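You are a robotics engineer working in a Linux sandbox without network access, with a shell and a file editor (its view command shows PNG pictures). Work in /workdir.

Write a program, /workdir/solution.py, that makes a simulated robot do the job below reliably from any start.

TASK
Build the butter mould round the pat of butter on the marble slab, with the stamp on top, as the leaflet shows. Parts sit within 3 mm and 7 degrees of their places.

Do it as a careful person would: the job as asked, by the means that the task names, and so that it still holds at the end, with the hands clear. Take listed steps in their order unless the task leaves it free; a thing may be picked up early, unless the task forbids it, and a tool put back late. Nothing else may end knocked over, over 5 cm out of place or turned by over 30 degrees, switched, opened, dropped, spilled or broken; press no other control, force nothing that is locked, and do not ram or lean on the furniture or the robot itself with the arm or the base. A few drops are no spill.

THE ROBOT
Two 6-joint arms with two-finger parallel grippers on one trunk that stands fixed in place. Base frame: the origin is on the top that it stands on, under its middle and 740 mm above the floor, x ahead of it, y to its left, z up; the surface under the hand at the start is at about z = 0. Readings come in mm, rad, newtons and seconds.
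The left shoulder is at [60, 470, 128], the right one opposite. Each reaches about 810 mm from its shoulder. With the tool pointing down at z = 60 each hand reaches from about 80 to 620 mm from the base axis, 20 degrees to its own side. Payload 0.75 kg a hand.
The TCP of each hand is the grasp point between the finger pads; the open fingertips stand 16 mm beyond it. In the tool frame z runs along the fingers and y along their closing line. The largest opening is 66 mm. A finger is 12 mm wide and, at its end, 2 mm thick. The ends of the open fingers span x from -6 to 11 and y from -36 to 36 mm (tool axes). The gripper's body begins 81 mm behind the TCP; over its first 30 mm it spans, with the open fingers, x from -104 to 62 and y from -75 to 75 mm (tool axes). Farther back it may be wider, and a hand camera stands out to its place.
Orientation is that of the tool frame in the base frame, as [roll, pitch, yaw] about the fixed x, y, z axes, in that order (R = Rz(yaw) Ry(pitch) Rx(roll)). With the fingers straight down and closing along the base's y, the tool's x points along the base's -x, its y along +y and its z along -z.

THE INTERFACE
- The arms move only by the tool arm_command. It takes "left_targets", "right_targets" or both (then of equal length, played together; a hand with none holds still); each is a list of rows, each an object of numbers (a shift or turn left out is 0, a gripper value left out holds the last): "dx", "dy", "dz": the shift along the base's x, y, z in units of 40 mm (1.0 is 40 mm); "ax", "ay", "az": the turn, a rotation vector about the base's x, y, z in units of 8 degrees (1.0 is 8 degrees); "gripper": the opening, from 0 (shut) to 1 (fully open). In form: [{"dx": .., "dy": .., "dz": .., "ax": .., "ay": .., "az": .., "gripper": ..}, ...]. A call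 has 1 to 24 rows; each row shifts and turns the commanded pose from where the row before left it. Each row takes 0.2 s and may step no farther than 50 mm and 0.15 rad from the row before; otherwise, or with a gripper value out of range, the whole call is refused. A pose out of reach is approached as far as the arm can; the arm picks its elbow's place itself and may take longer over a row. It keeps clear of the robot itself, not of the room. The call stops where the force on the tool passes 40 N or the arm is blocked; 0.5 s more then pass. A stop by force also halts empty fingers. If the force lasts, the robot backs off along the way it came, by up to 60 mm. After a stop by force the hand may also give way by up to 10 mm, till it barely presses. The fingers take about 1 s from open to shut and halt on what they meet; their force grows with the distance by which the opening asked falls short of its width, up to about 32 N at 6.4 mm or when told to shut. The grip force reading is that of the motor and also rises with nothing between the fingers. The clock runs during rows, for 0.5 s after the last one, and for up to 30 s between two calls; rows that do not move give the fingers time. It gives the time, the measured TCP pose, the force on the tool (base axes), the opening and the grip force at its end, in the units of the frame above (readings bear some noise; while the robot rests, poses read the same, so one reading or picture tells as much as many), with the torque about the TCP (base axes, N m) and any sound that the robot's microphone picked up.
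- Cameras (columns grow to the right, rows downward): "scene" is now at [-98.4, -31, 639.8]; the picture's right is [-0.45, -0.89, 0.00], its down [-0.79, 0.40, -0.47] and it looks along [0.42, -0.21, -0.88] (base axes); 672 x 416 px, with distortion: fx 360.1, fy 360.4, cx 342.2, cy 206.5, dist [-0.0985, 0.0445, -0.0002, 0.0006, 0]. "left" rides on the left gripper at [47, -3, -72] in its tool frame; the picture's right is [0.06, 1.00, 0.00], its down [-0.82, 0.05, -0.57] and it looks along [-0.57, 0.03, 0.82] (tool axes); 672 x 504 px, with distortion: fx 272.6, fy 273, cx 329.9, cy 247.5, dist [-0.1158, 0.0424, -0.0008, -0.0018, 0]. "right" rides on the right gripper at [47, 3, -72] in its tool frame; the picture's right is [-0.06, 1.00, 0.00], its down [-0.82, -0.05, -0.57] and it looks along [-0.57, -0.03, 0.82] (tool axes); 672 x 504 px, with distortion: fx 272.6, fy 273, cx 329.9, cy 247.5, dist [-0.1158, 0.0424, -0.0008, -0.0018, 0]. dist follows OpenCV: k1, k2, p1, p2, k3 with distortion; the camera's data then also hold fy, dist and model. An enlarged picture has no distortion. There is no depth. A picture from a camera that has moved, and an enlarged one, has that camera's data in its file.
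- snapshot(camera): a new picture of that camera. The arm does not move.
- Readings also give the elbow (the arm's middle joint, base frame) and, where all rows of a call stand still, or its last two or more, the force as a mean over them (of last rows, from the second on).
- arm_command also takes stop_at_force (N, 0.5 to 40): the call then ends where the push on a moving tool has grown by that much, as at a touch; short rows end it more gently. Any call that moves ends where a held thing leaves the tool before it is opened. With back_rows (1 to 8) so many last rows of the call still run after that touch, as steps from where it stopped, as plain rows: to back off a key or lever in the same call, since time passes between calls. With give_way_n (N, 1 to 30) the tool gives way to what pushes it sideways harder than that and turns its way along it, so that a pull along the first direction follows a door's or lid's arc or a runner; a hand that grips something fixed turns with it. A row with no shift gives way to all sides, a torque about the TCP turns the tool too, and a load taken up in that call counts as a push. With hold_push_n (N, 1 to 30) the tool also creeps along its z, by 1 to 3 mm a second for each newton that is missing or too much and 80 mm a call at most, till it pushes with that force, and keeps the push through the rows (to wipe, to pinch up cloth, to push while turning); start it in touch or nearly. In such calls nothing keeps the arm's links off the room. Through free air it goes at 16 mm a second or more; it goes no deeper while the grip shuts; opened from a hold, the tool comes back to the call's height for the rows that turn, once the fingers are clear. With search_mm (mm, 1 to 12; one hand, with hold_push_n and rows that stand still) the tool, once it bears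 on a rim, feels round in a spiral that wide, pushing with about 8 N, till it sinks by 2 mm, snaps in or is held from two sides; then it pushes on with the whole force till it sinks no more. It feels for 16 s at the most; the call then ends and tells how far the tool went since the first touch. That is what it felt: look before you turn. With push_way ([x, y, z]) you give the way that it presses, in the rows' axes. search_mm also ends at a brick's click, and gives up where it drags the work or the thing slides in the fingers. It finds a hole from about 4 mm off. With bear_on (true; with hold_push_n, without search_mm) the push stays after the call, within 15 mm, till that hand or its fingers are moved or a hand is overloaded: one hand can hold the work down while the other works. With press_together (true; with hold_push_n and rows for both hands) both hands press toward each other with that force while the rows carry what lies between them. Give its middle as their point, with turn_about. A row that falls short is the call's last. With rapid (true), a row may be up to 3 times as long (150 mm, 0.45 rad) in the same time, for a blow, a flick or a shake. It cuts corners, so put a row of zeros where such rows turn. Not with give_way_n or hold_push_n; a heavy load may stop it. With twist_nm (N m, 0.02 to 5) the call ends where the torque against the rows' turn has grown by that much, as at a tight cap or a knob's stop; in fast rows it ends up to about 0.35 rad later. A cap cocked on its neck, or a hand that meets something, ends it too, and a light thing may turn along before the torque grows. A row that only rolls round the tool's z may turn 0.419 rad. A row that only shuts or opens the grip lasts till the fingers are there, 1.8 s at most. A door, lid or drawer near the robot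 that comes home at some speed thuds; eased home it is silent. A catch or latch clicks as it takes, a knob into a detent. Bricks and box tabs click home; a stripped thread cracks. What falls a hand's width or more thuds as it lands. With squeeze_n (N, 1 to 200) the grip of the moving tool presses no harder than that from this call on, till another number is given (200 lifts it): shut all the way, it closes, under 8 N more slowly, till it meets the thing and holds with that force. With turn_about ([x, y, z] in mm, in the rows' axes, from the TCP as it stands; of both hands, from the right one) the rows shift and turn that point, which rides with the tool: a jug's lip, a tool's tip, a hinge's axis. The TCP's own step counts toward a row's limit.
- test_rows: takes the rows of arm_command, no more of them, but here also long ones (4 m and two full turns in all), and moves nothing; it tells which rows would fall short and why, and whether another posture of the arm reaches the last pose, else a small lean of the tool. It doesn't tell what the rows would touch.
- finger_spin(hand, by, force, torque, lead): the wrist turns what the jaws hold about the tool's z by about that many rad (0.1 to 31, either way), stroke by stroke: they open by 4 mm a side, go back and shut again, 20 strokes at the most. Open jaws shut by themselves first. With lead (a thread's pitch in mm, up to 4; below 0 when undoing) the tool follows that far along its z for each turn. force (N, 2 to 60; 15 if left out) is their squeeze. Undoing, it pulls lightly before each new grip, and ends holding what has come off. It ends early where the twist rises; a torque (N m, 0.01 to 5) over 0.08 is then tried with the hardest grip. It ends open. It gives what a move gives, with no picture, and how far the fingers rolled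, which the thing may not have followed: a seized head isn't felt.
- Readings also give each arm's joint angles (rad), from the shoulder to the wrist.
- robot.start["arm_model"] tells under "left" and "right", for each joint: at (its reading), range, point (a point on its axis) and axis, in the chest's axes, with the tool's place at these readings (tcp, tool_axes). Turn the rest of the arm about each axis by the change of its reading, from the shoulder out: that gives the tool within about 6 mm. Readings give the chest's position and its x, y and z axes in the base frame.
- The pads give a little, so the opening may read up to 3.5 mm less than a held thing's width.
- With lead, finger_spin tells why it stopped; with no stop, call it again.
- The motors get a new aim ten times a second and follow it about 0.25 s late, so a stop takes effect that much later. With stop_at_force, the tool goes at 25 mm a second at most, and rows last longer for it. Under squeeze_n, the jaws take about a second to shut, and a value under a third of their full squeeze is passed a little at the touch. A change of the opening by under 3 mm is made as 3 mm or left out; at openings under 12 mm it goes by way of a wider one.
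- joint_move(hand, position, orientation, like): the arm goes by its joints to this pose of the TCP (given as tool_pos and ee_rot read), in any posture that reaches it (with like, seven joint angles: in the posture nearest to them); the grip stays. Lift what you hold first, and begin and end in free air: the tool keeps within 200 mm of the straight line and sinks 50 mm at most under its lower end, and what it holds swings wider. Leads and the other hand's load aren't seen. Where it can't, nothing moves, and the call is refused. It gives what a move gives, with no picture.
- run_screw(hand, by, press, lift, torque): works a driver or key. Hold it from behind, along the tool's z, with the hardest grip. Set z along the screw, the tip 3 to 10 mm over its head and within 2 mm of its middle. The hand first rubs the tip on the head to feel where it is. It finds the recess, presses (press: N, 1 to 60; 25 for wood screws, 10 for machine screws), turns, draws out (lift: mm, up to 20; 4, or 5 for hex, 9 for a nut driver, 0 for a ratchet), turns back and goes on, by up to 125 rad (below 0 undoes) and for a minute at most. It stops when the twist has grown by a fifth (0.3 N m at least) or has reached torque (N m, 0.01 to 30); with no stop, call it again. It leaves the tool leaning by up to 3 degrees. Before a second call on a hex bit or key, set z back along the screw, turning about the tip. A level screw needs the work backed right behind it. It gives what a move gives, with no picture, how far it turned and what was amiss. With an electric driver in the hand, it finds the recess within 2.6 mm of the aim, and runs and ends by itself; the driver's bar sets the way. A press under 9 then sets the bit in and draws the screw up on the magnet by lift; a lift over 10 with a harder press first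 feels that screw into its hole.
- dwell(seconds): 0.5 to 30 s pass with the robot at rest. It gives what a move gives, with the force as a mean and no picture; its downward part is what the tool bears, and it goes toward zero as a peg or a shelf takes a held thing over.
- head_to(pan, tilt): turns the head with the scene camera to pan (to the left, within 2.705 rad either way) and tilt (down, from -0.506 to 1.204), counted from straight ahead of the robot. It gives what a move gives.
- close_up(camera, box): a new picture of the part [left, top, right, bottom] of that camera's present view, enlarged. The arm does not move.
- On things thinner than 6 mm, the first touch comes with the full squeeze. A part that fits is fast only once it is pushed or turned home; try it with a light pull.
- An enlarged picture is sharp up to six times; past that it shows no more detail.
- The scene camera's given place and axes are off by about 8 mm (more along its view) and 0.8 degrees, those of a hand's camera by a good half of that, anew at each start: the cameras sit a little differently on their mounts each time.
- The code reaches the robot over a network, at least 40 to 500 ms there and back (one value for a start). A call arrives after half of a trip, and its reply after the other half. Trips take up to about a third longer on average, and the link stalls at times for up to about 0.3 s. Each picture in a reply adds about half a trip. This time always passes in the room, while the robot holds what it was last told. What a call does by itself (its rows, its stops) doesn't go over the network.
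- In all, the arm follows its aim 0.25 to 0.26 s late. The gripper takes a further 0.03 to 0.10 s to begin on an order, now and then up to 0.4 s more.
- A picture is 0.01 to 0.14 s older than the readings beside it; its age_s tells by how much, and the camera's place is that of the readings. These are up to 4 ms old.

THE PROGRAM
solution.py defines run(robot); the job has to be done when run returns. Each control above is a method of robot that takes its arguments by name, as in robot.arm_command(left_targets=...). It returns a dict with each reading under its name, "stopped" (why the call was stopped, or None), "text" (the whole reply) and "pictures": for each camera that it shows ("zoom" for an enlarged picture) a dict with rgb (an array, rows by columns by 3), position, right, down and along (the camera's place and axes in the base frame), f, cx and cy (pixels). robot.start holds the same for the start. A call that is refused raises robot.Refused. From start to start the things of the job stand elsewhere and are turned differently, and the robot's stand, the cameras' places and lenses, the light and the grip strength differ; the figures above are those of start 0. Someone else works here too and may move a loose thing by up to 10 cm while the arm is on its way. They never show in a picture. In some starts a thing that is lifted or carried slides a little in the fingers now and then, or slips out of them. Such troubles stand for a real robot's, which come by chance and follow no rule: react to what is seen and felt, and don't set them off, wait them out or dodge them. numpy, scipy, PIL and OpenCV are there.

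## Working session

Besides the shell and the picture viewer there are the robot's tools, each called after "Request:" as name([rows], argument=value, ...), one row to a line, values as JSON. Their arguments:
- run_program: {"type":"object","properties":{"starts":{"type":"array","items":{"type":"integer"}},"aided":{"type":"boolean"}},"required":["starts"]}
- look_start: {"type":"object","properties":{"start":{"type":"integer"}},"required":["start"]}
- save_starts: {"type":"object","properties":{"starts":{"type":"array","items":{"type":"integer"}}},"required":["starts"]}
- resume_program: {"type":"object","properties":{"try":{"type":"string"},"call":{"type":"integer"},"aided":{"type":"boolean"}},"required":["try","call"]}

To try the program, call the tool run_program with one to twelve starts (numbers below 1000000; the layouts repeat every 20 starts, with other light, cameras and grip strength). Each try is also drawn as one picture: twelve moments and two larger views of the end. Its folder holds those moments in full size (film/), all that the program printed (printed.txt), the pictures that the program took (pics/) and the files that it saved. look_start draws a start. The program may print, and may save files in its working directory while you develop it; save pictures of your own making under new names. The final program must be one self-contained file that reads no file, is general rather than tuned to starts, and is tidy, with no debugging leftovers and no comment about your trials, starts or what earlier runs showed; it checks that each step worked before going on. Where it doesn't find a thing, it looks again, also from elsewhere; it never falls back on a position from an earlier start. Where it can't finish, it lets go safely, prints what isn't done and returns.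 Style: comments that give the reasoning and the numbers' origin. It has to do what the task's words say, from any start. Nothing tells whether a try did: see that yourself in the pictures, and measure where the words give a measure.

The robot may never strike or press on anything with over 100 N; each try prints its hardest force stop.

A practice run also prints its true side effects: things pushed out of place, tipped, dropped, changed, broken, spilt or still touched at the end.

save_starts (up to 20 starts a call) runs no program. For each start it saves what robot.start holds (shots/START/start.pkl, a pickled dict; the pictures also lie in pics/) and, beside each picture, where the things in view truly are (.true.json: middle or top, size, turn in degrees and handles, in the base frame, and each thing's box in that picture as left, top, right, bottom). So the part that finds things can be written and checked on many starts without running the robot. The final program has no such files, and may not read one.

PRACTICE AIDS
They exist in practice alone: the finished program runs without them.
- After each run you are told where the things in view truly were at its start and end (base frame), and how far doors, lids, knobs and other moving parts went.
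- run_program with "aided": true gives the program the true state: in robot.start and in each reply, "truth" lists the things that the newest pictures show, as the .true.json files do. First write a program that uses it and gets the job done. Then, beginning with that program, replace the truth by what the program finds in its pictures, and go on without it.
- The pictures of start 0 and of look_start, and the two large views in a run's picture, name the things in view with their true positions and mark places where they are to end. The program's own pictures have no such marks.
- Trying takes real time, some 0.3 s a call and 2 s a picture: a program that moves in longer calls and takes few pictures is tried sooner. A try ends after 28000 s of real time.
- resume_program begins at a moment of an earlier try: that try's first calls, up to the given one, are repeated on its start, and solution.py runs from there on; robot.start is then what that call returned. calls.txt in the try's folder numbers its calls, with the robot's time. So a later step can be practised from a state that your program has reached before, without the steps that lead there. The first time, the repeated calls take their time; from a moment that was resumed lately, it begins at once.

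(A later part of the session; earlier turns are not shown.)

```bash
cd /workdir/dev; cat a_geom.py b_shapes.py c_fit.py
```

```text
import itertools

import cv2
import numpy as np
from scipy.ndimage import gaussian_filter1d
from scipy.spatial import ConvexHull
from scipy.spatial.transform import Rotation

# ======================================================================
# Poses: 4 x 4 matrices, in mm and rad
# ======================================================================
DEG = np.pi / 180


def pose(shift=(0, 0, 0), turn=(0, 0, 0)):
    """A pose from a place and a rotation vector."""
    T = np.eye(4)
    T[:3, :3] = Rotation.from_rotvec(turn).as_matrix()
    T[:3, 3] = shift
    return T


def flat(x, y, z=0.0, yaw=0.0):
    return pose((x, y, z), (0, 0, yaw))


def inv(T):
    out = np.eye(4)
    out[:3, :3] = T[:3, :3].T
    out[:3, 3] = -T[:3, :3].T @ T[:3, 3]
    return out


def apply(T, points):
    return np.asarray(points, float) @ T[:3, :3].T + T[:3, 3]


def turn_of(T):
    return Rotation.from_matrix(T[:3, :3]).as_rotvec()


def yaw_of(T):
    return np.arctan2(T[1, 0], T[0, 0])


def offset(A, B):
    """B as seen from A: shift and rotation vector, in A's axes."""
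    D = inv(A) @ B
    return np.r_[D[:3, 3], turn_of(D)]


def raised(T, dz):
    return flat(0, 0, dz) @ T


def blend(A, B, s):
    """The pose a fraction s along the straight way from A to B."""
    d = offset(A, B)
    return A @ pose(d[:3] * s, d[3:] * s)


def unit(v):
    return v / np.maximum(np.linalg.norm(v, axis=-1, keepdims=True), 1e-9)


def wrap(angle):
    return (angle + np.pi) % (2 * np.pi) - np.pi
from a_geom import *
# ======================================================================
# The shapes of the things and of the hand
# ======================================================================
# Each material's tint (see tint()) less the table's, so that a camera's cast and brightness cancel.
TABLE, MARBLE, GROOVE, WOOD, STAMP, BUTTER, BLOCK, ROBOT, DISH, PAPER = range(10)
TINTS = np.array([(0, 0, 0), (0.18, 0.115, 0.10), (0.19, 0.13, -0.22), (0.39, 0.44, -0.05), (0.48, 0.45, -0.15),
                  (0.27, 0.61, 0.06), (0.08, 0.075, -0.26), (0.15, 0.10, -0.36), (0.19, 0.15, 0.03),
                  (0.20, 0.17, 0.03)])


class Solid:
    """A convex piece of a shape: it hides what lies behind it, and the hand must keep off it."""

    def __init__(self, corners, colour):
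        self.corners = np.array(corners, float)
        self.colour = colour
        hull = ConvexHull(self.corners)
        self.planes = np.unique(hull.equations.round(6), axis=0)
        # Points at most 7 mm apart along its edges, which are where two unlike faces meet.
        ridges = {tuple(sorted(np.delete(hull.simplices[f], k))) for f, row in enumerate(hull.neighbors)
                  for k, g in enumerate(row) if not np.allclose(hull.equations[f], hull.equations[g], atol=1e-6)}
        self.wire = np.vstack([np.linspace(a, b, int(np.linalg.norm(b - a) / 7) + 2)
                               for a, b in self.corners[sorted(ridges)]])


def box(xs, ys, zs, colour):
    return Solid(list(itertools.product(xs, ys, zs)), colour)


def prism(rings, colour, sides=12):
    """A round solid about z through the given (radius, height) rings."""
    a = np.arange(sides) * 2 * np.pi / sides
    return Solid([(r * np.cos(t), r * np.sin(t), z) for r, z in rings for t in a], colour)


def edge(a, b, n1, n2, radius=0.0, marked=False):
    """A straight edge from a to b between faces with outward normals n1 and n2.

    It is rounded by radius.  A plain edge shows only as an outline; a marked one divides two
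    colours and so shows from everywhere.
    """
    return np.r_[a, b, n1, n2, radius, marked]


def box_edges(xs, ys, zs, radius):
    limits, eye, out = np.array([xs, ys, zs], float), np.eye(3), []
    for k in range(3):
        i, j = (k + 1) % 3, (k + 2) % 3
        for si, sj in itertools.product((0, 1), repeat=2):
            corner = limits[i, si] * eye[i] + limits[j, sj] * eye[j]
            out.append(edge(corner + (limits[k, 0] + radius + 0.5) * eye[k],
                            corner + (limits[k, 1] - radius - 0.5) * eye[k],
                            (2 * si - 1) * eye[i], (2 * sj - 1) * eye[j], radius))
    return out


class Shape:
    def __init__(self, solids, edges=(), colour=ROBOT):
        self.solids, self.colour = solids, colour
        self.edges = np.array(edges, float).reshape(-1, 14)
        self.corners = np.vstack([s.corners for s in solids])
        self.planes = np.vstack([s.planes for s in solids])
        self.firsts = np.cumsum([0] + [len(s.planes) for s in solids[:-1]])
        self.wire = np.unique(np.vstack([s.wire for s in solids]).round(3), axis=0)
        self.middle = (self.corners.min(0) + self.corners.max(0)) / 2
        self.radius = np.linalg.norm(self.corners - self.middle, axis=1).max()


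def span(length):
    return -length / 2, length / 2


def plain_shape(size, radius, colour):
    limits = span(size[0]), span(size[1]), (0, size[2])
    return Shape([box(*limits, colour)], box_edges(*limits, radius), colour)


def slab_shape(length=180, width=130, top=24, radius=3.0, g_len=130, g_wide=11.6, g_y=30.5):
    solids = [box(span(length), span(width), (0, top), MARBLE)]
    # The lower edges fade into their shadow, and a groove's outer wall may gleam: leave those out.
    edges = [e for e in box_edges(span(length), span(width), (0, top), radius) if e[5] > 0]
    x = g_len / 2
    for y in (-g_y, g_y):
        solids.append(box((-x, x), (y - g_wide / 2, y + g_wide / 2), (top - 0.3, top + 0.02), GROOVE))
        for s in (-1, 1):
            rim = y + s * g_wide / 2
            edges.append(edge((1 - x, rim, top), (x - 1, rim, top), (0, 0, 1), (0, -s, 0), 0, s * y < 0))
            edges.append(edge((s * x, y - 4.5, top), (s * x, y + 4.5, top), (0, 0, 1), (-s, 0, 0), 0, True))
    return Shape(solids, edges, MARBLE)


def side_shape(length=128, thick=11, top=62, radius=1.0, n_x=45, n_wide=11.6, n_deep=4):
    """The notches are in the +y face."""
    xs, ys, zs = span(length), span(thick), (0, top)
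    floor, a, b = thick / 2 - n_deep, n_x - n_wide / 2, n_x + n_wide / 2
    solids = [box(xs, (ys[0], floor), zs, WOOD)]
    solids += [box(part, (floor, ys[1]), zs, WOOD) for part in ((xs[0], -b), (-a, a), (b, xs[1]))]
    return Shape(solids, box_edges(xs, ys, zs, radius), WOOD)


def stamp_shape(length=80, width=48, plate=12, radius=1.5, knob=13.5, neck=7.5, chin=36, top=56, crown=4.0):
    limits = span(length), span(width), (0, plate)
    solids = [box(*limits, STAMP), prism([(neck, plate), (neck, chin)], STAMP),
              prism([(knob - 3, chin), (knob, chin + 3), (knob, top - crown), (knob - crown, top)], STAMP)]
    edges = box_edges(*limits, radius)
    for angle in np.arange(0, 360, 24) * DEG:       # the knob's rounded rim, in short straight pieces
        out, along = pose(turn=(0, 0, angle))[:3, :2].T
        middle = knob * out + (0, 0, top)
        edges.append(edge(middle - 2 * along, middle + 2 * along, out, (0, 0, 1), crown))
    return Shape(solids, edges, STAMP)


def finger_shape(side, near=8.25, far=-1.42, tip=15.6, y_in=-0.1, y_out=2.45,
                 knee_x=20.2, knee_y=23.8, root_x=-26.7, root_y=6.4):
    """One finger, from the middle of its own side of the opening; side is the sign of its y."""
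    m = np.array([1, side, 1])
    blade = [(x, y, tip) for x in (far, near) for y in (y_in, y_out)]
    blade += [(knee_x, 5.2, -40), (knee_x, knee_y, -40), (root_x, root_y, -60), (root_x, 28, -60)]
    solids = [Solid(np.array(blade) * m, ROBOT),
              box((-26, 25), (5 * side, 29 * side), (-81, -44), ROBOT)]
    edges = []
    for a, b, out in (((near, y_out, tip), (knee_x, knee_y, -40), (1, 1, 0.6)),
                      ((far, y_in, tip), (root_x, root_y, -60), (-0.2, -1, 0)),
                      ((near, y_in, tip), (far, y_in, tip), (0, -1, 0))):
        a, b = np.array(a) * m, np.array(b) * m
        edges.append(edge(a + 0.06 * (b - a), a + 0.8 * (b - a), unit(np.array(out) * m), unit(np.array(out) * m), 0, True))
    return Shape(solids, edges, ROBOT)


def palm_shape():
    return Shape([box((-28, 30), span(146), (-112, -72), ROBOT),
                  box((-38, 36), span(64), (-225, -112), ROBOT),
                  box((34, 62), span(22), (-92, -68), ROBOT),
                  box((-104, -52), span(46), (-125, -76), ROBOT),
                  box((-56, -28), span(30), (-128, -104), ROBOT)])


def post_shape():
    """The robot's own mast: a foot at the origin, and a pole that leans back to the head."""
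    pole = [(x + dx, dy, z) for x, z in ((-4, 95), (-140, 560)) for dx in span(36) for dy in span(36)]
    return Shape([prism([(47, 0), (47, 45)], ROBOT), box(span(58), span(58), (45, 105), ROBOT), Solid(pole, ROBOT)])


def leaflet_shape():
    """A card 420 x 300 mm that leans back on its prop; its face looks along -y."""
    corners = [(x, y, z) for x in span(420) for y, z in ((-96.5, 0), (96.5, 0), (44.5, 265))]
    edges = [edge((-205, -96.5, 0), (205, -96.5, 0), (0, -0.88, 0.47), (0, -1, 0), 0, True)]
    edges += [edge((s * 210, -94, 5), (s * 210, -49.5, 88), (0, -0.88, 0.47), (s, 0, 0), 0, True) for s in (-1, 1)]
    return Shape([Solid(corners, PAPER)], edges, PAPER)


SLAB, SIDE, STAMP_SHAPE = slab_shape(), side_shape(), stamp_shape()
END = plain_shape((8, 56.4, 66), 1.0, WOOD)
PAT = plain_shape((75.8, 44.9, 35.9), 4.0, BUTTER)
SIDE_BLOCK, END_BLOCK = plain_shape((90, 100, 20), 2.0, BLOCK), plain_shape((110, 50, 20), 2.0, BLOCK)
DISH_SHAPE = Shape([box(span(125), span(95), (0, 4), DISH)]
                   + [box((s * 57, s * 62.5), span(80), (0, 12), DISH) for s in (-1, 1)]
                   + [box(span(110), (s * 42, s * 47.5), (0, 12), DISH) for s in (-1, 1)])
PALM, POST, LEAFLET = palm_shape(), post_shape(), leaflet_shape()
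FINGERS = {side: finger_shape(side) for side in (-1, 1)}
from b_shapes import *
# ======================================================================
# Measuring poses: the edges of the shapes are fitted to the pictures
# ======================================================================


class Body:
    """Something rigid at the pose T.  With a parent it rides on that, at the pose 'mount' in it."""

    def __init__(self, name, shape=None, T=None, parent=None, mount=None):
        self.name, self.shape, self.parent, self.mount = name, shape, parent, mount
        self.T = np.eye(4) if T is None else T

    @property
    def place(self):
        return self.T if self.parent is None else self.parent.place @ self.mount

    @property
    def root(self):
        return self if self.parent is None else self.parent.root


class View:
    """One picture, and the body that stands for its camera (x right, y down, z along)."""

    def __init__(self, picture, camera):
        self.camera = camera
        self.rgb = np.asarray(picture["rgb"], np.float32)
        self.focal = np.array([picture["f"], picture.get("fy", picture["f"])], float)
        self.centre = np.array([picture["cx"], picture["cy"]], float)
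        self.dist = np.array(picture.get("dist", np.zeros(5)), float)

    def project(self, points):
        p = apply(inv(self.camera.place), points)
        xy = p[..., :2] / np.maximum(p[..., 2:], 1.0)
        x, y = np.clip(xy[..., 0], -3, 3), np.clip(xy[..., 1], -3, 3)
        k1, k2, p1, p2, k3 = self.dist
        r2 = x * x + y * y
        k = 1 + r2 * (k1 + r2 * (k2 + r2 * k3))
        bent = np.stack([x * k + 2 * p1 * x * y + p2 * (r2 + 2 * x * x),
                         y * k + p1 * (r2 + 2 * y * y) + 2 * p2 * x * y], -1)
        return bent * self.focal + self.centre

    def rays(self, pixels):
        K = np.array([[self.focal[0], 0, self.centre[0]], [0, self.focal[1], self.centre[1]], [0, 0, 1]])
        xy = cv2.undistortPoints(np.asarray(pixels, float).reshape(-1, 1, 2), K, self.dist)[:, 0]
        return unit(np.c_[xy, np.ones(len(xy))] @ self.camera.place[:3, :3].T)

    def on_level(self, pixels, z):
        """Where the rays through these pixels meet the level z."""
        eye, d = self.camera.place[:3, 3], self.rays(pixels)
        return eye + d * ((z - eye[2]) / np.minimum(d[:, 2], -0.02))[:, None]

    def inside(self, pixels, margin=0):
        size = np.array(self.rgb.shape[1::-1]) - 1
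        return np.all((pixels >= margin) & (pixels <= size - margin), -1)

    def colours(self, pixels):
        pixels = np.asarray(pixels, np.float32)
        return cv2.remap(self.rgb, pixels[..., 0], pixels[..., 1], cv2.INTER_LINEAR,
                         borderMode=cv2.BORDER_REPLICATE)


def tint(rgb):
    """Two colour ratios and, with less weight because shade changes it, the brightness; all as logs."""
    v = np.log(np.maximum(rgb, 0) + 6.0)
    return np.stack([v[..., 0] - v[..., 1], v[..., 1] - v[..., 2], 0.3 * v[..., 1]], -1)


def cast(eye, rays, bodies):
    """What each ray meets first: its distance, its colour, and which body (-1: the table)."""
    depth = np.where(rays[:, 2] < -1e-3, -eye[2] / np.minimum(rays[:, 2], -1e-3), 1e5)
    colour, who = np.full(len(rays), TABLE), np.full(len(rays), -1)
    for k, body in enumerate(bodies):
        shape, back = body.shape, inv(body.place)
        o, d = apply(back, eye), rays @ back[:3, :3].T
        near = np.flatnonzero(np.linalg.norm(np.cross(d, shape.middle - o), axis=1) < shape.radius)
        if not len(near):
            continue
        slope = d[near] @ shape.planes[:, :3].T
        slope[np.abs(slope) < 1e-9] = 1e-9
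        t = -(shape.planes[:, :3] @ o + shape.planes[:, 3]) / slope
        enter = np.maximum.reduceat(np.where(slope < 0, t, -1e9), shape.firsts, axis=1)
        leave = np.minimum.reduceat(np.where(slope > 0, t, 1e9), shape.firsts, axis=1)
        enter[(enter > leave) | (enter < 8)] = 1e9      # a camera doesn't see its own housing
        hit = enter.min(1) < depth[near]
        depth[near[hit]], who[near[hit]] = enter.min(1)[hit], k
        colour[near[hit]] = np.array([s.colour for s in shape.solids])[enter.argmin(1)[hit]]
    return depth, colour, who


def outline_points(shape, eye, which, along):
    """Where the edges 'which' appear from the eye (in the shape's frame), and their outward way."""
    E = shape.edges[which]
    a, b, n1, n2, radius = E[:, :3], E[:, 3:6], E[:, 6:9], E[:, 9:12], E[:, 12:13]
    core = a + (b - a) * along[:, None] - radius * (n1 + n2)
    way = unit(b - a)
    out = unit(np.cross(way, core - eye))
    marked = E[:, 13] > 0
    # Outward is away from the solid; on a marked edge it is where the second face looks.
    out *= np.sign(np.sum(out * np.where(marked[:, None], n2, n1 + n2), 1))[:, None]
    point = core + radius * out
    faces = (np.sum(n1 * (eye - point), 1) > 0).astype(int) + (np.sum(n2 * (eye - point), 1) > 0)
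    return point, way, out, marked | (faces == 1)


def expected_edges(view, body, bodies, spacing=7.0):
    """Points on the body's edges that should show in this view, and the change of tint across each."""
    shape, T, eye = body.shape, body.place, view.camera.place[:3, 3]
    which, along = [], []
    for k, e in enumerate(shape.edges):
        marks = np.linspace(0, 1, 17)
        px = view.project(apply(T, e[:3] + np.outer(marks, e[3:6] - e[:3])))
        run = np.r_[0, np.cumsum(np.minimum(np.linalg.norm(np.diff(px, axis=0), axis=1), 80))]
        n = int(np.clip(run[-1] / spacing, 2, 60))
        along.append(np.interp((np.arange(n) + 0.5) / n * run[-1], run, marks))
        which.append(np.full(n, k))
    if not which:
        return None
    which, along = np.concatenate(which), np.concatenate(along)
    local, way, out, shows = outline_points(shape, apply(inv(T), eye), which, along)
    point, way, out = apply(T, local), way @ T[:3, :3].T, out @ T[:3, :3].T
    px = view.project(point)
    ahead = (point - eye) @ view.camera.place[:3, 2]
    keep = shows & view.inside(px, 5) & (ahead > 15)
    keep &= np.abs(np.sum(way * unit(point - eye), 1)) < 0.96       # not seen end-on
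    if not keep.any():
        return None
    which, local, point, way, out, px, ahead = (v[keep] for v in (which, local, point, way, out, px, ahead))
    # One ray just inside the edge and one just outside tell what hides it and what lies behind it.
    mm_per_px = ahead / view.focal[0]
    reach = (0.45 * shape.edges[which, 12] + np.maximum(0.6, 2 * mm_per_px))[:, None]
    depth, colour, who = (v.reshape(2, -1) for v in cast(
        eye, unit(np.vstack([point - reach * out, point + reach * out]) - eye), bodies))
    own = np.linalg.norm(point - eye, axis=1)
    change = TINTS[colour[1]] - TINTS[colour[0]]
    keep = (who[0] == bodies.index(body)) & (colour[0] == shape.colour) & (depth[1] > own - 3 - 2 * reach[:, 0])
    keep &= (np.linalg.norm(change, axis=1) > 0.13) & ((colour[1] != ROBOT) | (shape.colour == ROBOT))
    if not keep.any():
        return None
    tangent = unit(view.project(point + 0.3 * way) - px)
    normal = tangent[:, ::-1] * (1, -1)
    normal *= np.sign(np.sum(normal * (view.project(point + 0.3 * out) - px), 1))[:, None]
    crack = (colour[1] != TABLE) & (shape.colour in (WOOD, STAMP))      # may border on a dark gap in the mould
    found = dict(which=which, local=local, px=px, normal=normal, change=change, crack=crack, scale=mm_per_px)
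    return {name: v[keep] for name, v in found.items()}


def find_edges(view, marks, reach):
    """Look across each expected edge, up to reach px, for the expected change of tint.

    Gives how far off it lies (px, outward) and whether there is one.
    """
    n, margin = len(marks["px"]), 6
    steps = np.arange(-int(reach.max()) - margin, int(reach.max()) + margin + 1)
    line = marks["px"][:, None] + steps[None, :, None] * marks["normal"][:, None]
    tangent = marks["normal"][:, None, ::-1] * (1, -1)
    profile = sum(view.colours(line + s * tangent) for s in (-2.4, -1.2, 0, 1.2, 2.4)) / 5
    slope = np.linalg.norm(gaussian_filter1d(profile, 0.9, axis=1, order=1), axis=2)
    tints = tint(gaussian_filter1d(profile, 0.7, axis=1))
    change = np.roll(tints, -3, 1) - np.roll(tints, 3, 1)
    crack = marks["crack"][:, None] & (change[..., 2] < -0.22)
    # Where the two colours differ enough, the far side may also lie in shade, down to a third of its light.
    coloured = np.linalg.norm(marks["change"][:, :2], axis=1, keepdims=True) > 0.15
    change[..., 2] -= coloured * np.clip(change[..., 2] - marks["change"][:, 2:], -0.35, 0)
    size = np.linalg.norm(marks["change"], axis=1)[:, None]
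    match = np.sum(change * marks["change"][:, None], 2) / size
    agree = match / np.maximum(np.linalg.norm(change, axis=2), 1e-6)
    peak = (slope >= np.roll(slope, 1, 1)) & (slope > np.roll(slope, -1, 1)) & (slope > 2.5)
    peak &= (np.abs(steps) <= reach[:, None]) & view.inside(line, 2)
    likeness = np.where((match > 0.35 * size) & (agree > 0.6), np.minimum(match / size, 1.2) * agree ** 2, 0)
    score = peak * np.maximum(likeness, 0.4 * crack) * np.sqrt(slope) * np.exp(-0.5 * (steps / reach[:, None]) ** 2)
    at = np.clip(score.argmax(1), 1, len(steps) - 2)
    before, top, after = (slope[np.arange(n), at + k] for k in (-1, 0, 1))
    fine = 0.5 * (before - after) / np.minimum(before - 2 * top + after, -1e-6)
    return steps[at] + np.clip(fine, -0.5, 0.5), score.max(1) > 0


class Tie:
    """What is known beforehand: 'body' lies at T (in 'base', if given), give or take shift and turn.

    The leeway counts along the axes of the frame 'about' of the body (its own if left out).
    """

    def __init__(self, body, T, shift, turn, base=None, about=None):
        self.body, self.T, self.base = body, T.copy(), base
        self.about = np.eye(4) if about is None else about
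        self.leeway = np.r_[np.ones(3) * shift, np.ones(3) * turn * DEG]

    def error(self):
        wanted = self.T if self.base is None else self.base.place @ self.T
        return offset(wanted @ self.about, self.body.place @ self.about) / self.leeway


def twist_map(T):
    """How a small step of a frame (in its own axes) shows in the frame that lies at T in it."""
    R, t = T[:3, :3].T, T[:3, 3]
    return np.block([[R, R @ np.cross(np.eye(3), t).T], [np.zeros((3, 3)), R]])


class Fit:
    """Least squares over the poses of all tied bodies, from the edges of 'targets' in the views."""

    EDGE_MM, EDGE_PX = 0.08, 0.3        # scatter of one edge point: the shape's, and the picture's

    def __init__(self, views, targets, bodies, ties):
        self.views, self.targets, self.bodies, self.ties = views, targets, bodies, ties
        self.free = list(dict.fromkeys(t.body for t in ties))
        self.size = 6 * len(self.free)
        self.seen = []

    def columns(self, body):
        k = self.free.index(body)
        return slice(6 * k, 6 * k + 6)

    def tie_terms(self):
        H, g = np.zeros((self.size, self.size)), np.zeros(self.size)
        for tie in self.ties:
            J = np.zeros((6, self.size))
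            J[:, self.columns(tie.body)] = twist_map(tie.about)
            if tie.base is not None and tie.base.root in self.free:
                root = tie.base.root
                J[:, self.columns(root)] -= twist_map(inv(root.T) @ tie.body.T @ tie.about)
            J /= tie.leeway[:, None]
            H += J.T @ J
            g -= J.T @ tie.error()
        return H, g

    def edge_terms(self, view, body, marks):
        """How far each expected edge point now lies from where it was expected, and its derivatives."""
        point = apply(body.place, marks["local"])
        px = view.project(point)
        grad = np.stack([np.sum((view.project(point + 0.05 * e) - px) * marks["normal"], 1) / 0.05
                         for e in np.eye(3)], 1)
        J = np.zeros((len(px), self.size))
        for root, sign in ((body.root, 1), (view.camera.root, -1)):
            if root in self.free:
                local = grad @ root.T[:3, :3]
                J[:, self.columns(root)] += sign * np.c_[local, np.cross(apply(inv(root.T), point), local)]
        return np.sum((px - marks["px"]) * marks["normal"], 1), J

    def solve(self, rounds=(60, 30, 14, 7, 4, 3)):
        """Each round looks for the edges anew, at most so many px away, and refits."""
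        doubt = np.linalg.inv(self.tie_terms()[0])
        for limit in rounds:
            self.seen = []
            for view, body in itertools.product(self.views, self.targets):
                marks = expected_edges(view, body, self.bodies)
                if marks is not None:
                    J = self.edge_terms(view, body, marks)[1]
                    spread = np.sqrt(np.maximum(np.sum(J @ doubt * J, 1), 0))
                    marks["reach"] = np.clip(2.5 * spread + 2, 3, limit)
                    marks["off"], marks["found"] = find_edges(view, marks, marks["reach"])
                    self.seen.append((view, body, marks))
            for strict in (0.6, 0.35, 0.2, 0.12):       # stray points count less and less
                H, g = self.tie_terms()
                for view, body, marks in self.seen:
                    moved, J = self.edge_terms(view, body, marks)
                    marks["left"] = marks["off"] - moved
                    sigma = np.hypot(self.EDGE_PX, self.EDGE_MM / marks["scale"])
                    width = np.maximum(1.5 * sigma, strict * marks["reach"])
                    # Points on one edge share their errors, so a long edge counts as about 8 points.
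                    share = np.minimum(1, 8 / np.bincount(marks["which"])[marks["which"]])
                    w = share * marks["found"] / (1 + (marks["left"] / width) ** 2) ** 2 * (1.5 / width) ** 2
                    H += J.T * w @ J
                    g += J.T @ (w * marks["left"])
                step = np.linalg.solve(H, g)
                for body in self.free:
                    d = step[self.columns(body)]
                    body.T = body.T @ pose(d[:3], d[3:])
        self.doubt = np.linalg.inv(H)
        return self

    def support(self, body, view=None, slack=0.35):
        """How many of the body's expected edge points lie within slack mm, and how many were expected."""
        good = total = 0
        for v, b, marks in self.seen:
            if b is body and view in (None, v):
                close = np.abs(marks["left"]) < np.maximum(1.2, slack / marks["scale"])
                good, total = good + np.sum(marks["found"] & close), total + len(close)
        return int(good), total

    def shows(self, body, share=0.5, slack=0.5, view=None):
        good, total = self.support(body, view, slack)
        return good >= max(10, share * total)

    def misses(self, body):
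        """The body should be well in view, but isn't where it was."""
        good, total = self.support(body, None, 1.0)
        return total >= 25 and good < 0.35 * total
```

```bash
cd /workdir/dev; cat d_kin.py e_find.py f_arm.py
```

```text
from c_fit import *
# ======================================================================
# The arm's joints
# ======================================================================
ALONG_X = pose(turn=(0, -np.pi / 2, 0)) @ np.diag([-1.0, 1, -1, 1])     # the tool, stretched out along +x


def turn_about(axis, angle):
    c, s, T = np.cos(angle), np.sin(angle), np.eye(4)
    i, j = (axis + 1) % 3, (axis + 2) % 3
    T[i, i], T[i, j], T[j, i], T[j, j] = c, -s, s, c
    return T


class Joints:
    """Waist, upper arm (from upright), elbow (from straight), and the roll, pitch and roll of the wrist."""

    def __init__(self, model, chest):
        points = np.array(model["point"], float)
        self.shoulder = points[1] + chest
        self.upper = np.linalg.norm(points[3] - points[1])
        self.fore = np.linalg.norm(points[5] - points[3])
        self.hand = np.linalg.norm(np.array(model["tcp"]) - points[5])

    def frames(self, q):
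        """The poses of the elbow, the wrist and the tool."""
        T = flat(*self.shoulder) @ turn_about(2, q[0]) @ turn_about(1, q[1] - np.pi / 2)
        elbow = T @ flat(self.upper, 0) @ turn_about(1, q[2])
        wrist = elbow @ flat(self.fore, 0) @ turn_about(0, q[3]) @ turn_about(1, q[4]) @ turn_about(0, q[5])
        return elbow, wrist, wrist @ flat(self.hand, 0) @ ALONG_X

    def tool(self, q):
        return self.frames(q)[2]

    def solve(self, T):
        """The joint angles for a tool pose, elbow up; the elbow comes out straight if it is too far."""
        d = T[:3, 3] - self.hand * T[:3, 2] - self.shoulder
        far = np.linalg.norm(d)
        bend = min(1.0, (far ** 2 - self.upper ** 2 - self.fore ** 2) / (2 * self.upper * self.fore))
        waist, elbow = np.arctan2(d[1], d[0]), np.arccos(bend)
        upper = np.arccos(d[2] / far) - np.arctan2(self.fore * np.sin(elbow), self.upper + self.fore * bend)
        W = (turn_about(2, waist) @ turn_about(1, upper + elbow - np.pi / 2)).T @ T @ ALONG_X.T
        return np.array([waist, upper, elbow, np.arctan2(W[1, 0], -W[2, 0]), np.arccos(np.clip(W[0, 0], -1, 1)),
                         np.arctan2(W[0, 1], W[0, 2])])
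from d_kin import *
# ======================================================================
# Finding things in a whole picture
# ======================================================================
BLUE, PALE, DARK, BROWN, YELLOW = range(5)
FAMILY = np.array([BLUE, PALE, DARK, BROWN, BROWN, YELLOW, DARK, DARK, PALE, PALE])     # of each material
WORK_AREA = np.array([(-120, -480), (640, 480)])        # x and y, from and to: all that the arms reach


def colour_families(view):
    """One mask for each family of colours.  The table is the bluest large area and gives the reference."""
    tints = tint(cv2.GaussianBlur(view.rgb, (0, 0), 0.6))
    warmth = tints[..., 0] + tints[..., 1]
    tints = tints - np.median(tints[warmth < np.percentile(warmth, 15)], 0)
    shades = np.vstack([TINTS, (0.0, 0.0, -0.13), (0.46, 0.55, -0.25)])       # and table and wood in shadow
    family = np.r_[FAMILY, BLUE, BROWN][np.linalg.norm(tints[:, :, None] - shades, axis=3).argmin(2)]
    return [(family == k).astype(np.float32) for k in range(5)]


def pattern(view, pieces, T):
    """The picture that a group of (shape, pose) pieces at T would make: its corner, and its families."""
    eye = view.camera.place[:3, 3]
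    order = sorted(pieces[1:], key=lambda p: -np.linalg.norm(apply(T @ p[1], p[0].middle) - eye))
    hulls = [(view.project(apply(T @ at, s.corners)), FAMILY[s.colour])
             for shape, at in pieces[:1] + order for s in shape.solids]
    everything = np.vstack([h for h, _ in hulls])
    corner = np.floor(everything.min(0)).astype(int) - 5
    canvas = np.full((np.ceil(everything.max(0)).astype(int) + 6 - corner)[::-1], 255, np.uint8)
    for points, family in hulls:
        hull = cv2.convexHull(np.round((points - corner - 0.5) * 16).astype(np.int32))
        cv2.fillConvexPoly(canvas, hull, int(family), cv2.LINE_8, 4)
    return corner, canvas


def match_around(view, masks, pieces, family, spot, yaws, radius):
    """The best (score, pose) for each yaw within radius px of a spot on the table; 1 is a perfect match.

    Matching colours count for a pose, and the main family running on beyond the outline against it.
    """
    pad, out = 400, []
    centre = view.project([*spot, 0])
    for yaw in yaws:
        corner, canvas = pattern(view, pieces, flat(*spot, 0, yaw))
        ring = (cv2.dilate(np.uint8(canvas != 255), np.ones((7, 7))) > 0) & (canvas == 255)
        (x, y), (h, w) = corner + pad - radius, canvas.shape
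        if min(x, y) < 0 or y + h + 2 * radius > masks[0].shape[0] or x + w + 2 * radius > masks[0].shape[1]:
            continue
        families, score = [k for k in np.unique(canvas) if k != 255], 0
        for k in families:
            weight = (canvas == k) / np.sum(canvas == k)
            weight = weight * (1 if len(families) == 1 else 0.7 if k == family else 0.3 / (len(families) - 1))
            if k == family and BLUE not in families:
                weight = weight - 0.6 * ring / ring.sum()
            score = score + cv2.matchTemplate(masks[k][y:y + h + 2 * radius, x:x + w + 2 * radius],
                                              weight.astype(np.float32), cv2.TM_CCORR)
        _, best, _, at = cv2.minMaxLoc(score)
        out.append((best, flat(*view.on_level([centre + np.array(at) - radius], 0)[0], yaw)))
    return out


def candidates(view, masks, pieces, family, yaws, keep=4):
    """The likeliest poses on the table of a group of pieces, best first, as (score, pose)."""
    area = min(np.sum(pattern(view, pieces, flat(300, 0, 0, yaw))[1] == family) for yaw in (0, np.pi / 2))
    # Seeds: a grid of spots round which there is enough of the right colour.
    window = int(1.5 * np.sqrt(area)) + 24
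    amount = cv2.boxFilter(masks[family], -1, (window, window), normalize=False)
    spots = np.array(list(itertools.product(*(np.arange(a, b, 70) for a, b in WORK_AREA.T))), float)
    height = np.mean([apply(at, shape.middle)[2] for shape, at in pieces])
    px = view.project(np.c_[spots, np.full(len(spots), height)])
    padded = [np.pad(m, 400) for m in masks]
    found = []
    for spot, p in zip(spots, px):
        if view.inside(p) and amount[int(p[1]), int(p[0])] > 0.25 * area:
            radius = int(42 * view.focal[0] / np.linalg.norm(np.r_[spot, 0] - view.camera.place[:3, 3]))
            found += sorted(match_around(view, padded, pieces, family, spot, yaws, radius), key=lambda c: -c[0])[:2]
    best = []
    for _, T in sorted(found, key=lambda c: -c[0]):
        if len(best) < keep and all(np.linalg.norm(offset(T, other) * (1, 1, 1, 0, 0, 60)) > 30 for _, other in best):
            finer = yaw_of(T) + np.arange(-8, 9, 2) * DEG
            best.append(max(match_around(view, padded, pieces, family, T[:2, 3], finer, 8) or [(0, T)],
                            key=lambda c: c[0]))
    return sorted(best, key=lambda c: -c[0])


def align(view, hand, things, riding, step=6, reach=16):
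    """Turn the hand about its camera till the things' colours fall on those of its picture.

    This takes out the errors that are too large for the edges; 'riding' is what moves with the hand.
    """
    h, w = (n // step for n in view.rgb.shape[:2])
    grid = np.stack(np.meshgrid(np.arange(-reach, w + reach), np.arange(-reach, h + reach)), -1)
    pixels, eye, start = (grid + 0.5) * step - 0.5, view.camera.place[:3, 3], hand.T
    own = (cast(eye, view.rays(pixels), riding)[2] >= 0).reshape(grid.shape[:2])[reach:-reach, reach:-reach]
    free = 1 - cv2.dilate(np.uint8(own), np.ones((3, 3)))
    masks = [cv2.resize(m, (w, h), interpolation=cv2.INTER_AREA) * free for m in colour_families(view)]
    about, tried = view.camera.mount, []
    for roll in np.array([0, -3, 3, -6, 6]) * DEG:
        hand.T = start @ about @ flat(0, 0, 0, roll) @ inv(about)
        family = FAMILY[cast(eye, view.rays(pixels), things)[1]].reshape(grid.shape[:2])
        score = sum(cv2.matchTemplate(np.float32(family == k), masks[k], cv2.TM_CCORR) for k in range(5))
        _, best, _, at = cv2.minMaxLoc(score)
        right, down = (np.array(at) - reach) * step / view.focal
        tried.append((best, hand.T @ about @ pose(turn=(-0.85 * down, 0.85 * right, 0)) @ inv(about)))
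    hand.T = max(tried, key=lambda t: t[0])[1]


HALF_TURN, FULL_TURN = np.arange(0, 180, 10) * DEG, np.arange(0, 360, 10) * DEG
# The leaflet is known by the foot of its card, with table before and beside it.
LEAFLET_FOOT = Shape([box(span(450), (-112, -60), (0, 0.1), TABLE),
                      Solid([(x, y, z + dz) for x in span(420) for y, z in ((-96.5, 0), (-80.5, 30)) for dz in (0, 0.1)],
                            PAPER)])
from e_find import *
# ======================================================================
# Moving an arm
# ======================================================================
DOWN = np.diag([-1.0, 1, -1, 1])        # fingers down, the camera behind them on the -x side
FULL_OPENING = 66.0
# The ranges of the robot's arm model in the angles of Joints, less about 6 degrees for the errors of
# the readings.  The elbow stays 28 degrees short of straight, and the wrist off its straight pose.
LOWEST = np.array([-2.9, -1.4, 0.49, -2.0, 0.3, -2.85])
HIGHEST = np.array([2.9, 1.32, 2.75, 2.0, 2.09, 2.85])
# Turning a joint back costs a jump of the command by twice its play: not worth it for less than this.
WORTH_TURNING = np.array([1.0, 4.0, 1.5, 2.0, 2.0, 2.5]) / 1000
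LIMB = Shape([box((0, 300), span(70), span(76), ROBOT)])


class Setback(Exception):
    """A step didn't go as meant; the job looks at the table again and goes on from what it finds."""


def camera_pose(picture):
    T = pose(picture["position"])
    T[:3, :3] = Rotation.from_matrix(np.c_[picture["right"], picture["down"], picture["along"]]).as_matrix()
    return T


class Arm:
    """An arm, with what has been learnt of its errors.

    skew: offsets of the six joints and of the shoulder's place, between readings and pictures.
    sag, play: a joint rests at its command + sag - play * (the way it last went).
    """

    def __init__(self, robot, name):
        self.robot, self.name = robot, name
        self.joints = Joints(robot.start["arm_model"][name], np.array(robot.start["chest position"]))
        self.skew = np.zeros(9)
        self.skew_doubt = np.diag(np.r_[np.array([1, 1, 1, 2.5, 2.5, 2.5]) * DEG, 10, 10, 3] ** 2)
        self.lag = np.c_[np.zeros(6), np.array([2.5, 13, 4, 3, 4, 2.5]) / 1000]       # sag and play
        self.lag_doubt = np.array([np.diag([0.03, 0.3 * p]) ** 2 for p in self.lag[:, 1]])
        self.way = np.zeros(6)
        self.hand = Body(name + " hand", PALM)
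        self.fingers = [Body(name + " finger", FINGERS[s], parent=self.hand) for s in (-1, 1)]
        self.limbs = [Body(name + " limb", LIMB) for _ in range(2)]
        self.bodies = [self.hand] + self.fingers + self.limbs
        self.load, self.seen = None, False
        self.take(robot.start)
        mount = inv(self.read) @ camera_pose(robot.start["pictures"][name])
        self.camera = Body(name + " camera", parent=self.hand, mount=mount)
        self.command, self.wanted, self.last_seen = self.read, self.hand.T, self.q

    def true_pose(self, q):
        return flat(*self.skew[6:]) @ self.joints.tool(q + self.skew[:6])

    def angles(self, T):
        """The readings at which the hand truly is at T."""
        return self.joints.solve(flat(*-self.skew[6:]) @ T) - self.skew[:6]

    def reaches(self, T):
        q = self.angles(T)
        return bool(np.all((q > LOWEST) & (q < HIGHEST)) and q[2] + self.skew[2] > 0.3)

    def take(self, reply):
        """Bring the model of the arm, and of what it holds, up to these readings."""
        self.read = pose(reply[self.name + "_tool_pos"])
        self.read[:3, :3] = Rotation.from_euler("xyz", reply[self.name + "_ee_rot"]).as_matrix()
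        self.q, self.width = self.joints.solve(self.read), reply[self.name + "_width"]
        before, self.hand.T = self.hand.T, self.true_pose(self.q)
        if self.load is not None:
            self.load.T = self.hand.T @ inv(before) @ self.load.T
        for side, finger in zip((-1, 1), self.fingers):
            finger.mount = flat(0, side * self.width / 2)
        elbow = self.joints.frames(self.q)[0]
        self.limbs[0].T = elbow @ turn_about(1, -self.q[2]) @ flat(-self.joints.upper, 0)
        self.limbs[1].T = elbow

    def skew_slopes(self):
        """How the hand's pose depends on the skew, which gets less sure the farther the arm has gone."""
        gone = min(1.0, 0.06 + np.linalg.norm(self.q - self.last_seen))
        doubt = self.skew_doubt + np.diag(np.r_[np.full(6, 0.007), np.full(3, 1.5)] ** 2) * gone
        T = self.true_pose(self.q)
        J = [offset(T, self.true_pose(self.q + 1e-4 * e)) / 1e-4 for e in np.eye(6)]
        return np.c_[np.array(J).T, np.vstack([T[:3, :3].T, np.zeros((3, 3))])], doubt

    def tie(self, slack=1.0):
        """Where the readings put the hand; most of the doubt is a turn about the wrist."""
        J, doubt = self.skew_slopes()
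        wrist = flat(0, 0, -self.joints.hand)
        spread = 1.5 * slack * np.sqrt(np.diag(twist_map(wrist) @ J @ doubt @ J.T @ twist_map(wrist).T))
        return Tie(self.hand, self.true_pose(self.q), spread[:3], spread[3:] / DEG, about=wrist)

    def learn(self, noise):
        """Take in the hand's pose as pictures have just shown it, with this covariance (a Kalman step)."""
        J, doubt = self.skew_slopes()
        gain = doubt @ J.T @ np.linalg.inv(J @ doubt @ J.T + noise)
        self.skew_doubt = doubt - gain @ J @ doubt
        # The fit has weighed the readings already, so the skew takes up the whole difference.
        gain = doubt @ J.T @ np.linalg.inv(J @ doubt @ J.T)
        for _ in range(3):
            self.skew = self.skew + gain @ offset(self.true_pose(self.q), self.hand.T)
        self.last_seen, self.seen = self.q, True

    def learn_lag(self, before, command, travel):
        """Take in where each joint has come to rest against its command (a Kalman step for each).

        The sag wanders as the command travels (mm), most in the elbow, and changes with the posture.
        """
        wander = np.array([2, 2.5, 4, 1.5, 3, 2]) / 1000 * min(1, 0.4 + travel / 60)
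        self.lag_doubt[:, 0, 0] += wander ** 2 + 0.012 ** 2 * min(np.linalg.norm(self.q - before), 1) ** 2
        for j in range(6):
            h = np.array([1, -self.way[j]])
            miss = self.q[j] - command[j] - h @ self.lag[j]
            # A joint that stood still tells something only if it should have moved.
            if (self.q[j] - before[j]) * self.way[j] > 0.001 or miss * self.way[j] < 0:
                gain = self.lag_doubt[j] @ h / (h @ self.lag_doubt[j] @ h + 0.002 ** 2)
                self.lag[j] += gain * miss
                self.lag_doubt[j] -= np.outer(gain, h @ self.lag_doubt[j])
        self.lag[:, 1] = np.clip(self.lag[:, 1], 0.001, 0.03)

    def rows_to(self, T):
        """The rows, each within the robot's limits, that take the command on to T."""
        step = np.r_[T[:3, 3] - self.command[:3, 3], turn_of(T @ inv(self.command))]
        n = int(max(np.linalg.norm(step[:3]) / 48, np.linalg.norm(step[3:]) / 0.145)) + 1
        self.command = T
        values = step / n / np.repeat((40, 8 * DEG), 3)
        return [dict(zip(("dx", "dy", "dz", "ax", "ay", "az"), map(float, values)))] * n

    def send(self, rows, **options):
        for first in range(0, len(rows), 24):
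            reply = self.robot.arm_command(**{self.name + "_targets": rows[first:first + 24]}, **options)
            self.take(reply)
            trouble = reply["stopped"] or next((key for key in reply if "out of reach" in key), None)
            if trouble:
                # The robot now commands the pose that it has got to.
                self.command, self.wanted = self.read, self.hand.T
                self.lag[:, 0], self.lag_doubt[:, 0, 0] = 0, 0.02 ** 2
                raise Setback(f"the {self.name} arm stopped: {trouble}")

    def follow(self, path, touching=False, rest=0):
        """Go through a list of joint readings, one a row, the first being where the way starts.

        Each joint's command leads by its play, so that it arrives in spite of its friction.
        """
        rows, before, turned, travel = [], self.q, path[0].copy(), 0
        for k, q in enumerate(path[1:], 1):
            ahead = path[min(k + 3, len(path) - 1)]
            moves = ((ahead - turned) * self.way > 0) | (np.abs(ahead - turned) > WORTH_TURNING)
            self.way[moves], turned[moves] = np.sign(ahead - turned)[moves], ahead[moves]
            command = q - self.lag[:, 0] + self.lag[:, 1] * self.way
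            T = self.joints.tool(command)
            travel += np.linalg.norm((T - self.command)[:3, 3])
            rows += self.rows_to(T)
        self.send(rows + [{}] * rest)
        self.wanted = self.true_pose(path[-1])
        if not touching:
            self.learn_lag(before, command, travel)

    def move(self, T, speed=40.0, touching=False):
        """Take the hand straight to T at up to this speed (mm/s); it ends slowly, as that scatters less.

        In touch with something the way starts at the last aim, so that the push is kept.
        """
        start = self.wanted if touching else self.hand.T
        step = offset(start, T)
        length = max(np.linalg.norm(step[:3]), 200 * np.linalg.norm(step[3:]), 0.01)
        left = [0.0]
        while left[-1] < length:
            left.append(left[-1] + min(0.2 * speed, 0.5 + 0.8 * left[-1]))
        path = [self.angles(blend(T, start, d / left[-1])) for d in reversed(left)]
        self.follow(path if touching else [self.q] + path[1:], touching)

    def swing(self, stations):
        """Go by the joints through the given readings, starting and ending softly."""
        marks = np.array([self.q] + list(stations))
        fine = np.vstack([np.linspace(a, b, 20, endpoint=False) for a, b in zip(marks, marks[1:])] + [marks[-1]])
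        tools = [self.joints.tool(q) for q in fine]
        steps = np.array([offset(a, b) for a, b in zip(tools, tools[1:])])
        # A row takes 0.2 s: at most 200 mm/s and 0.65 rad/s.
        effort = np.r_[0, np.cumsum(np.maximum(np.linalg.norm(steps[:, :3], axis=1) / 40,
                                               np.linalg.norm(steps[:, 3:], axis=1) / 0.13) + 1e-6)]
        pace = np.r_[0.2, 0.5, 0.8, np.ones(max(0, int(np.ceil(effort[-1] - 3)))), 0.7, 0.45, 0.25, 0.1]
        at = np.r_[0, np.cumsum(pace)] / pace.sum() * effort[-1]
        self.follow(list(np.array([np.interp(at, effort, fine[:, j]) for j in range(6)]).T), rest=1)

    def grip(self, opening, **options):
        """Set the fingers.  The joints' commands first go to where they rest, so that the hand doesn't spring."""
        rest = self.joints.tool(self.q - self.lag[:, 0])
        rows = self.rows_to(rest) + [{}, {"gripper": float(np.clip(opening / FULL_OPENING, 0, 1))}, {}]
        self.way, self.wanted = np.zeros(6), self.hand.T
        self.send(rows, **options)
```

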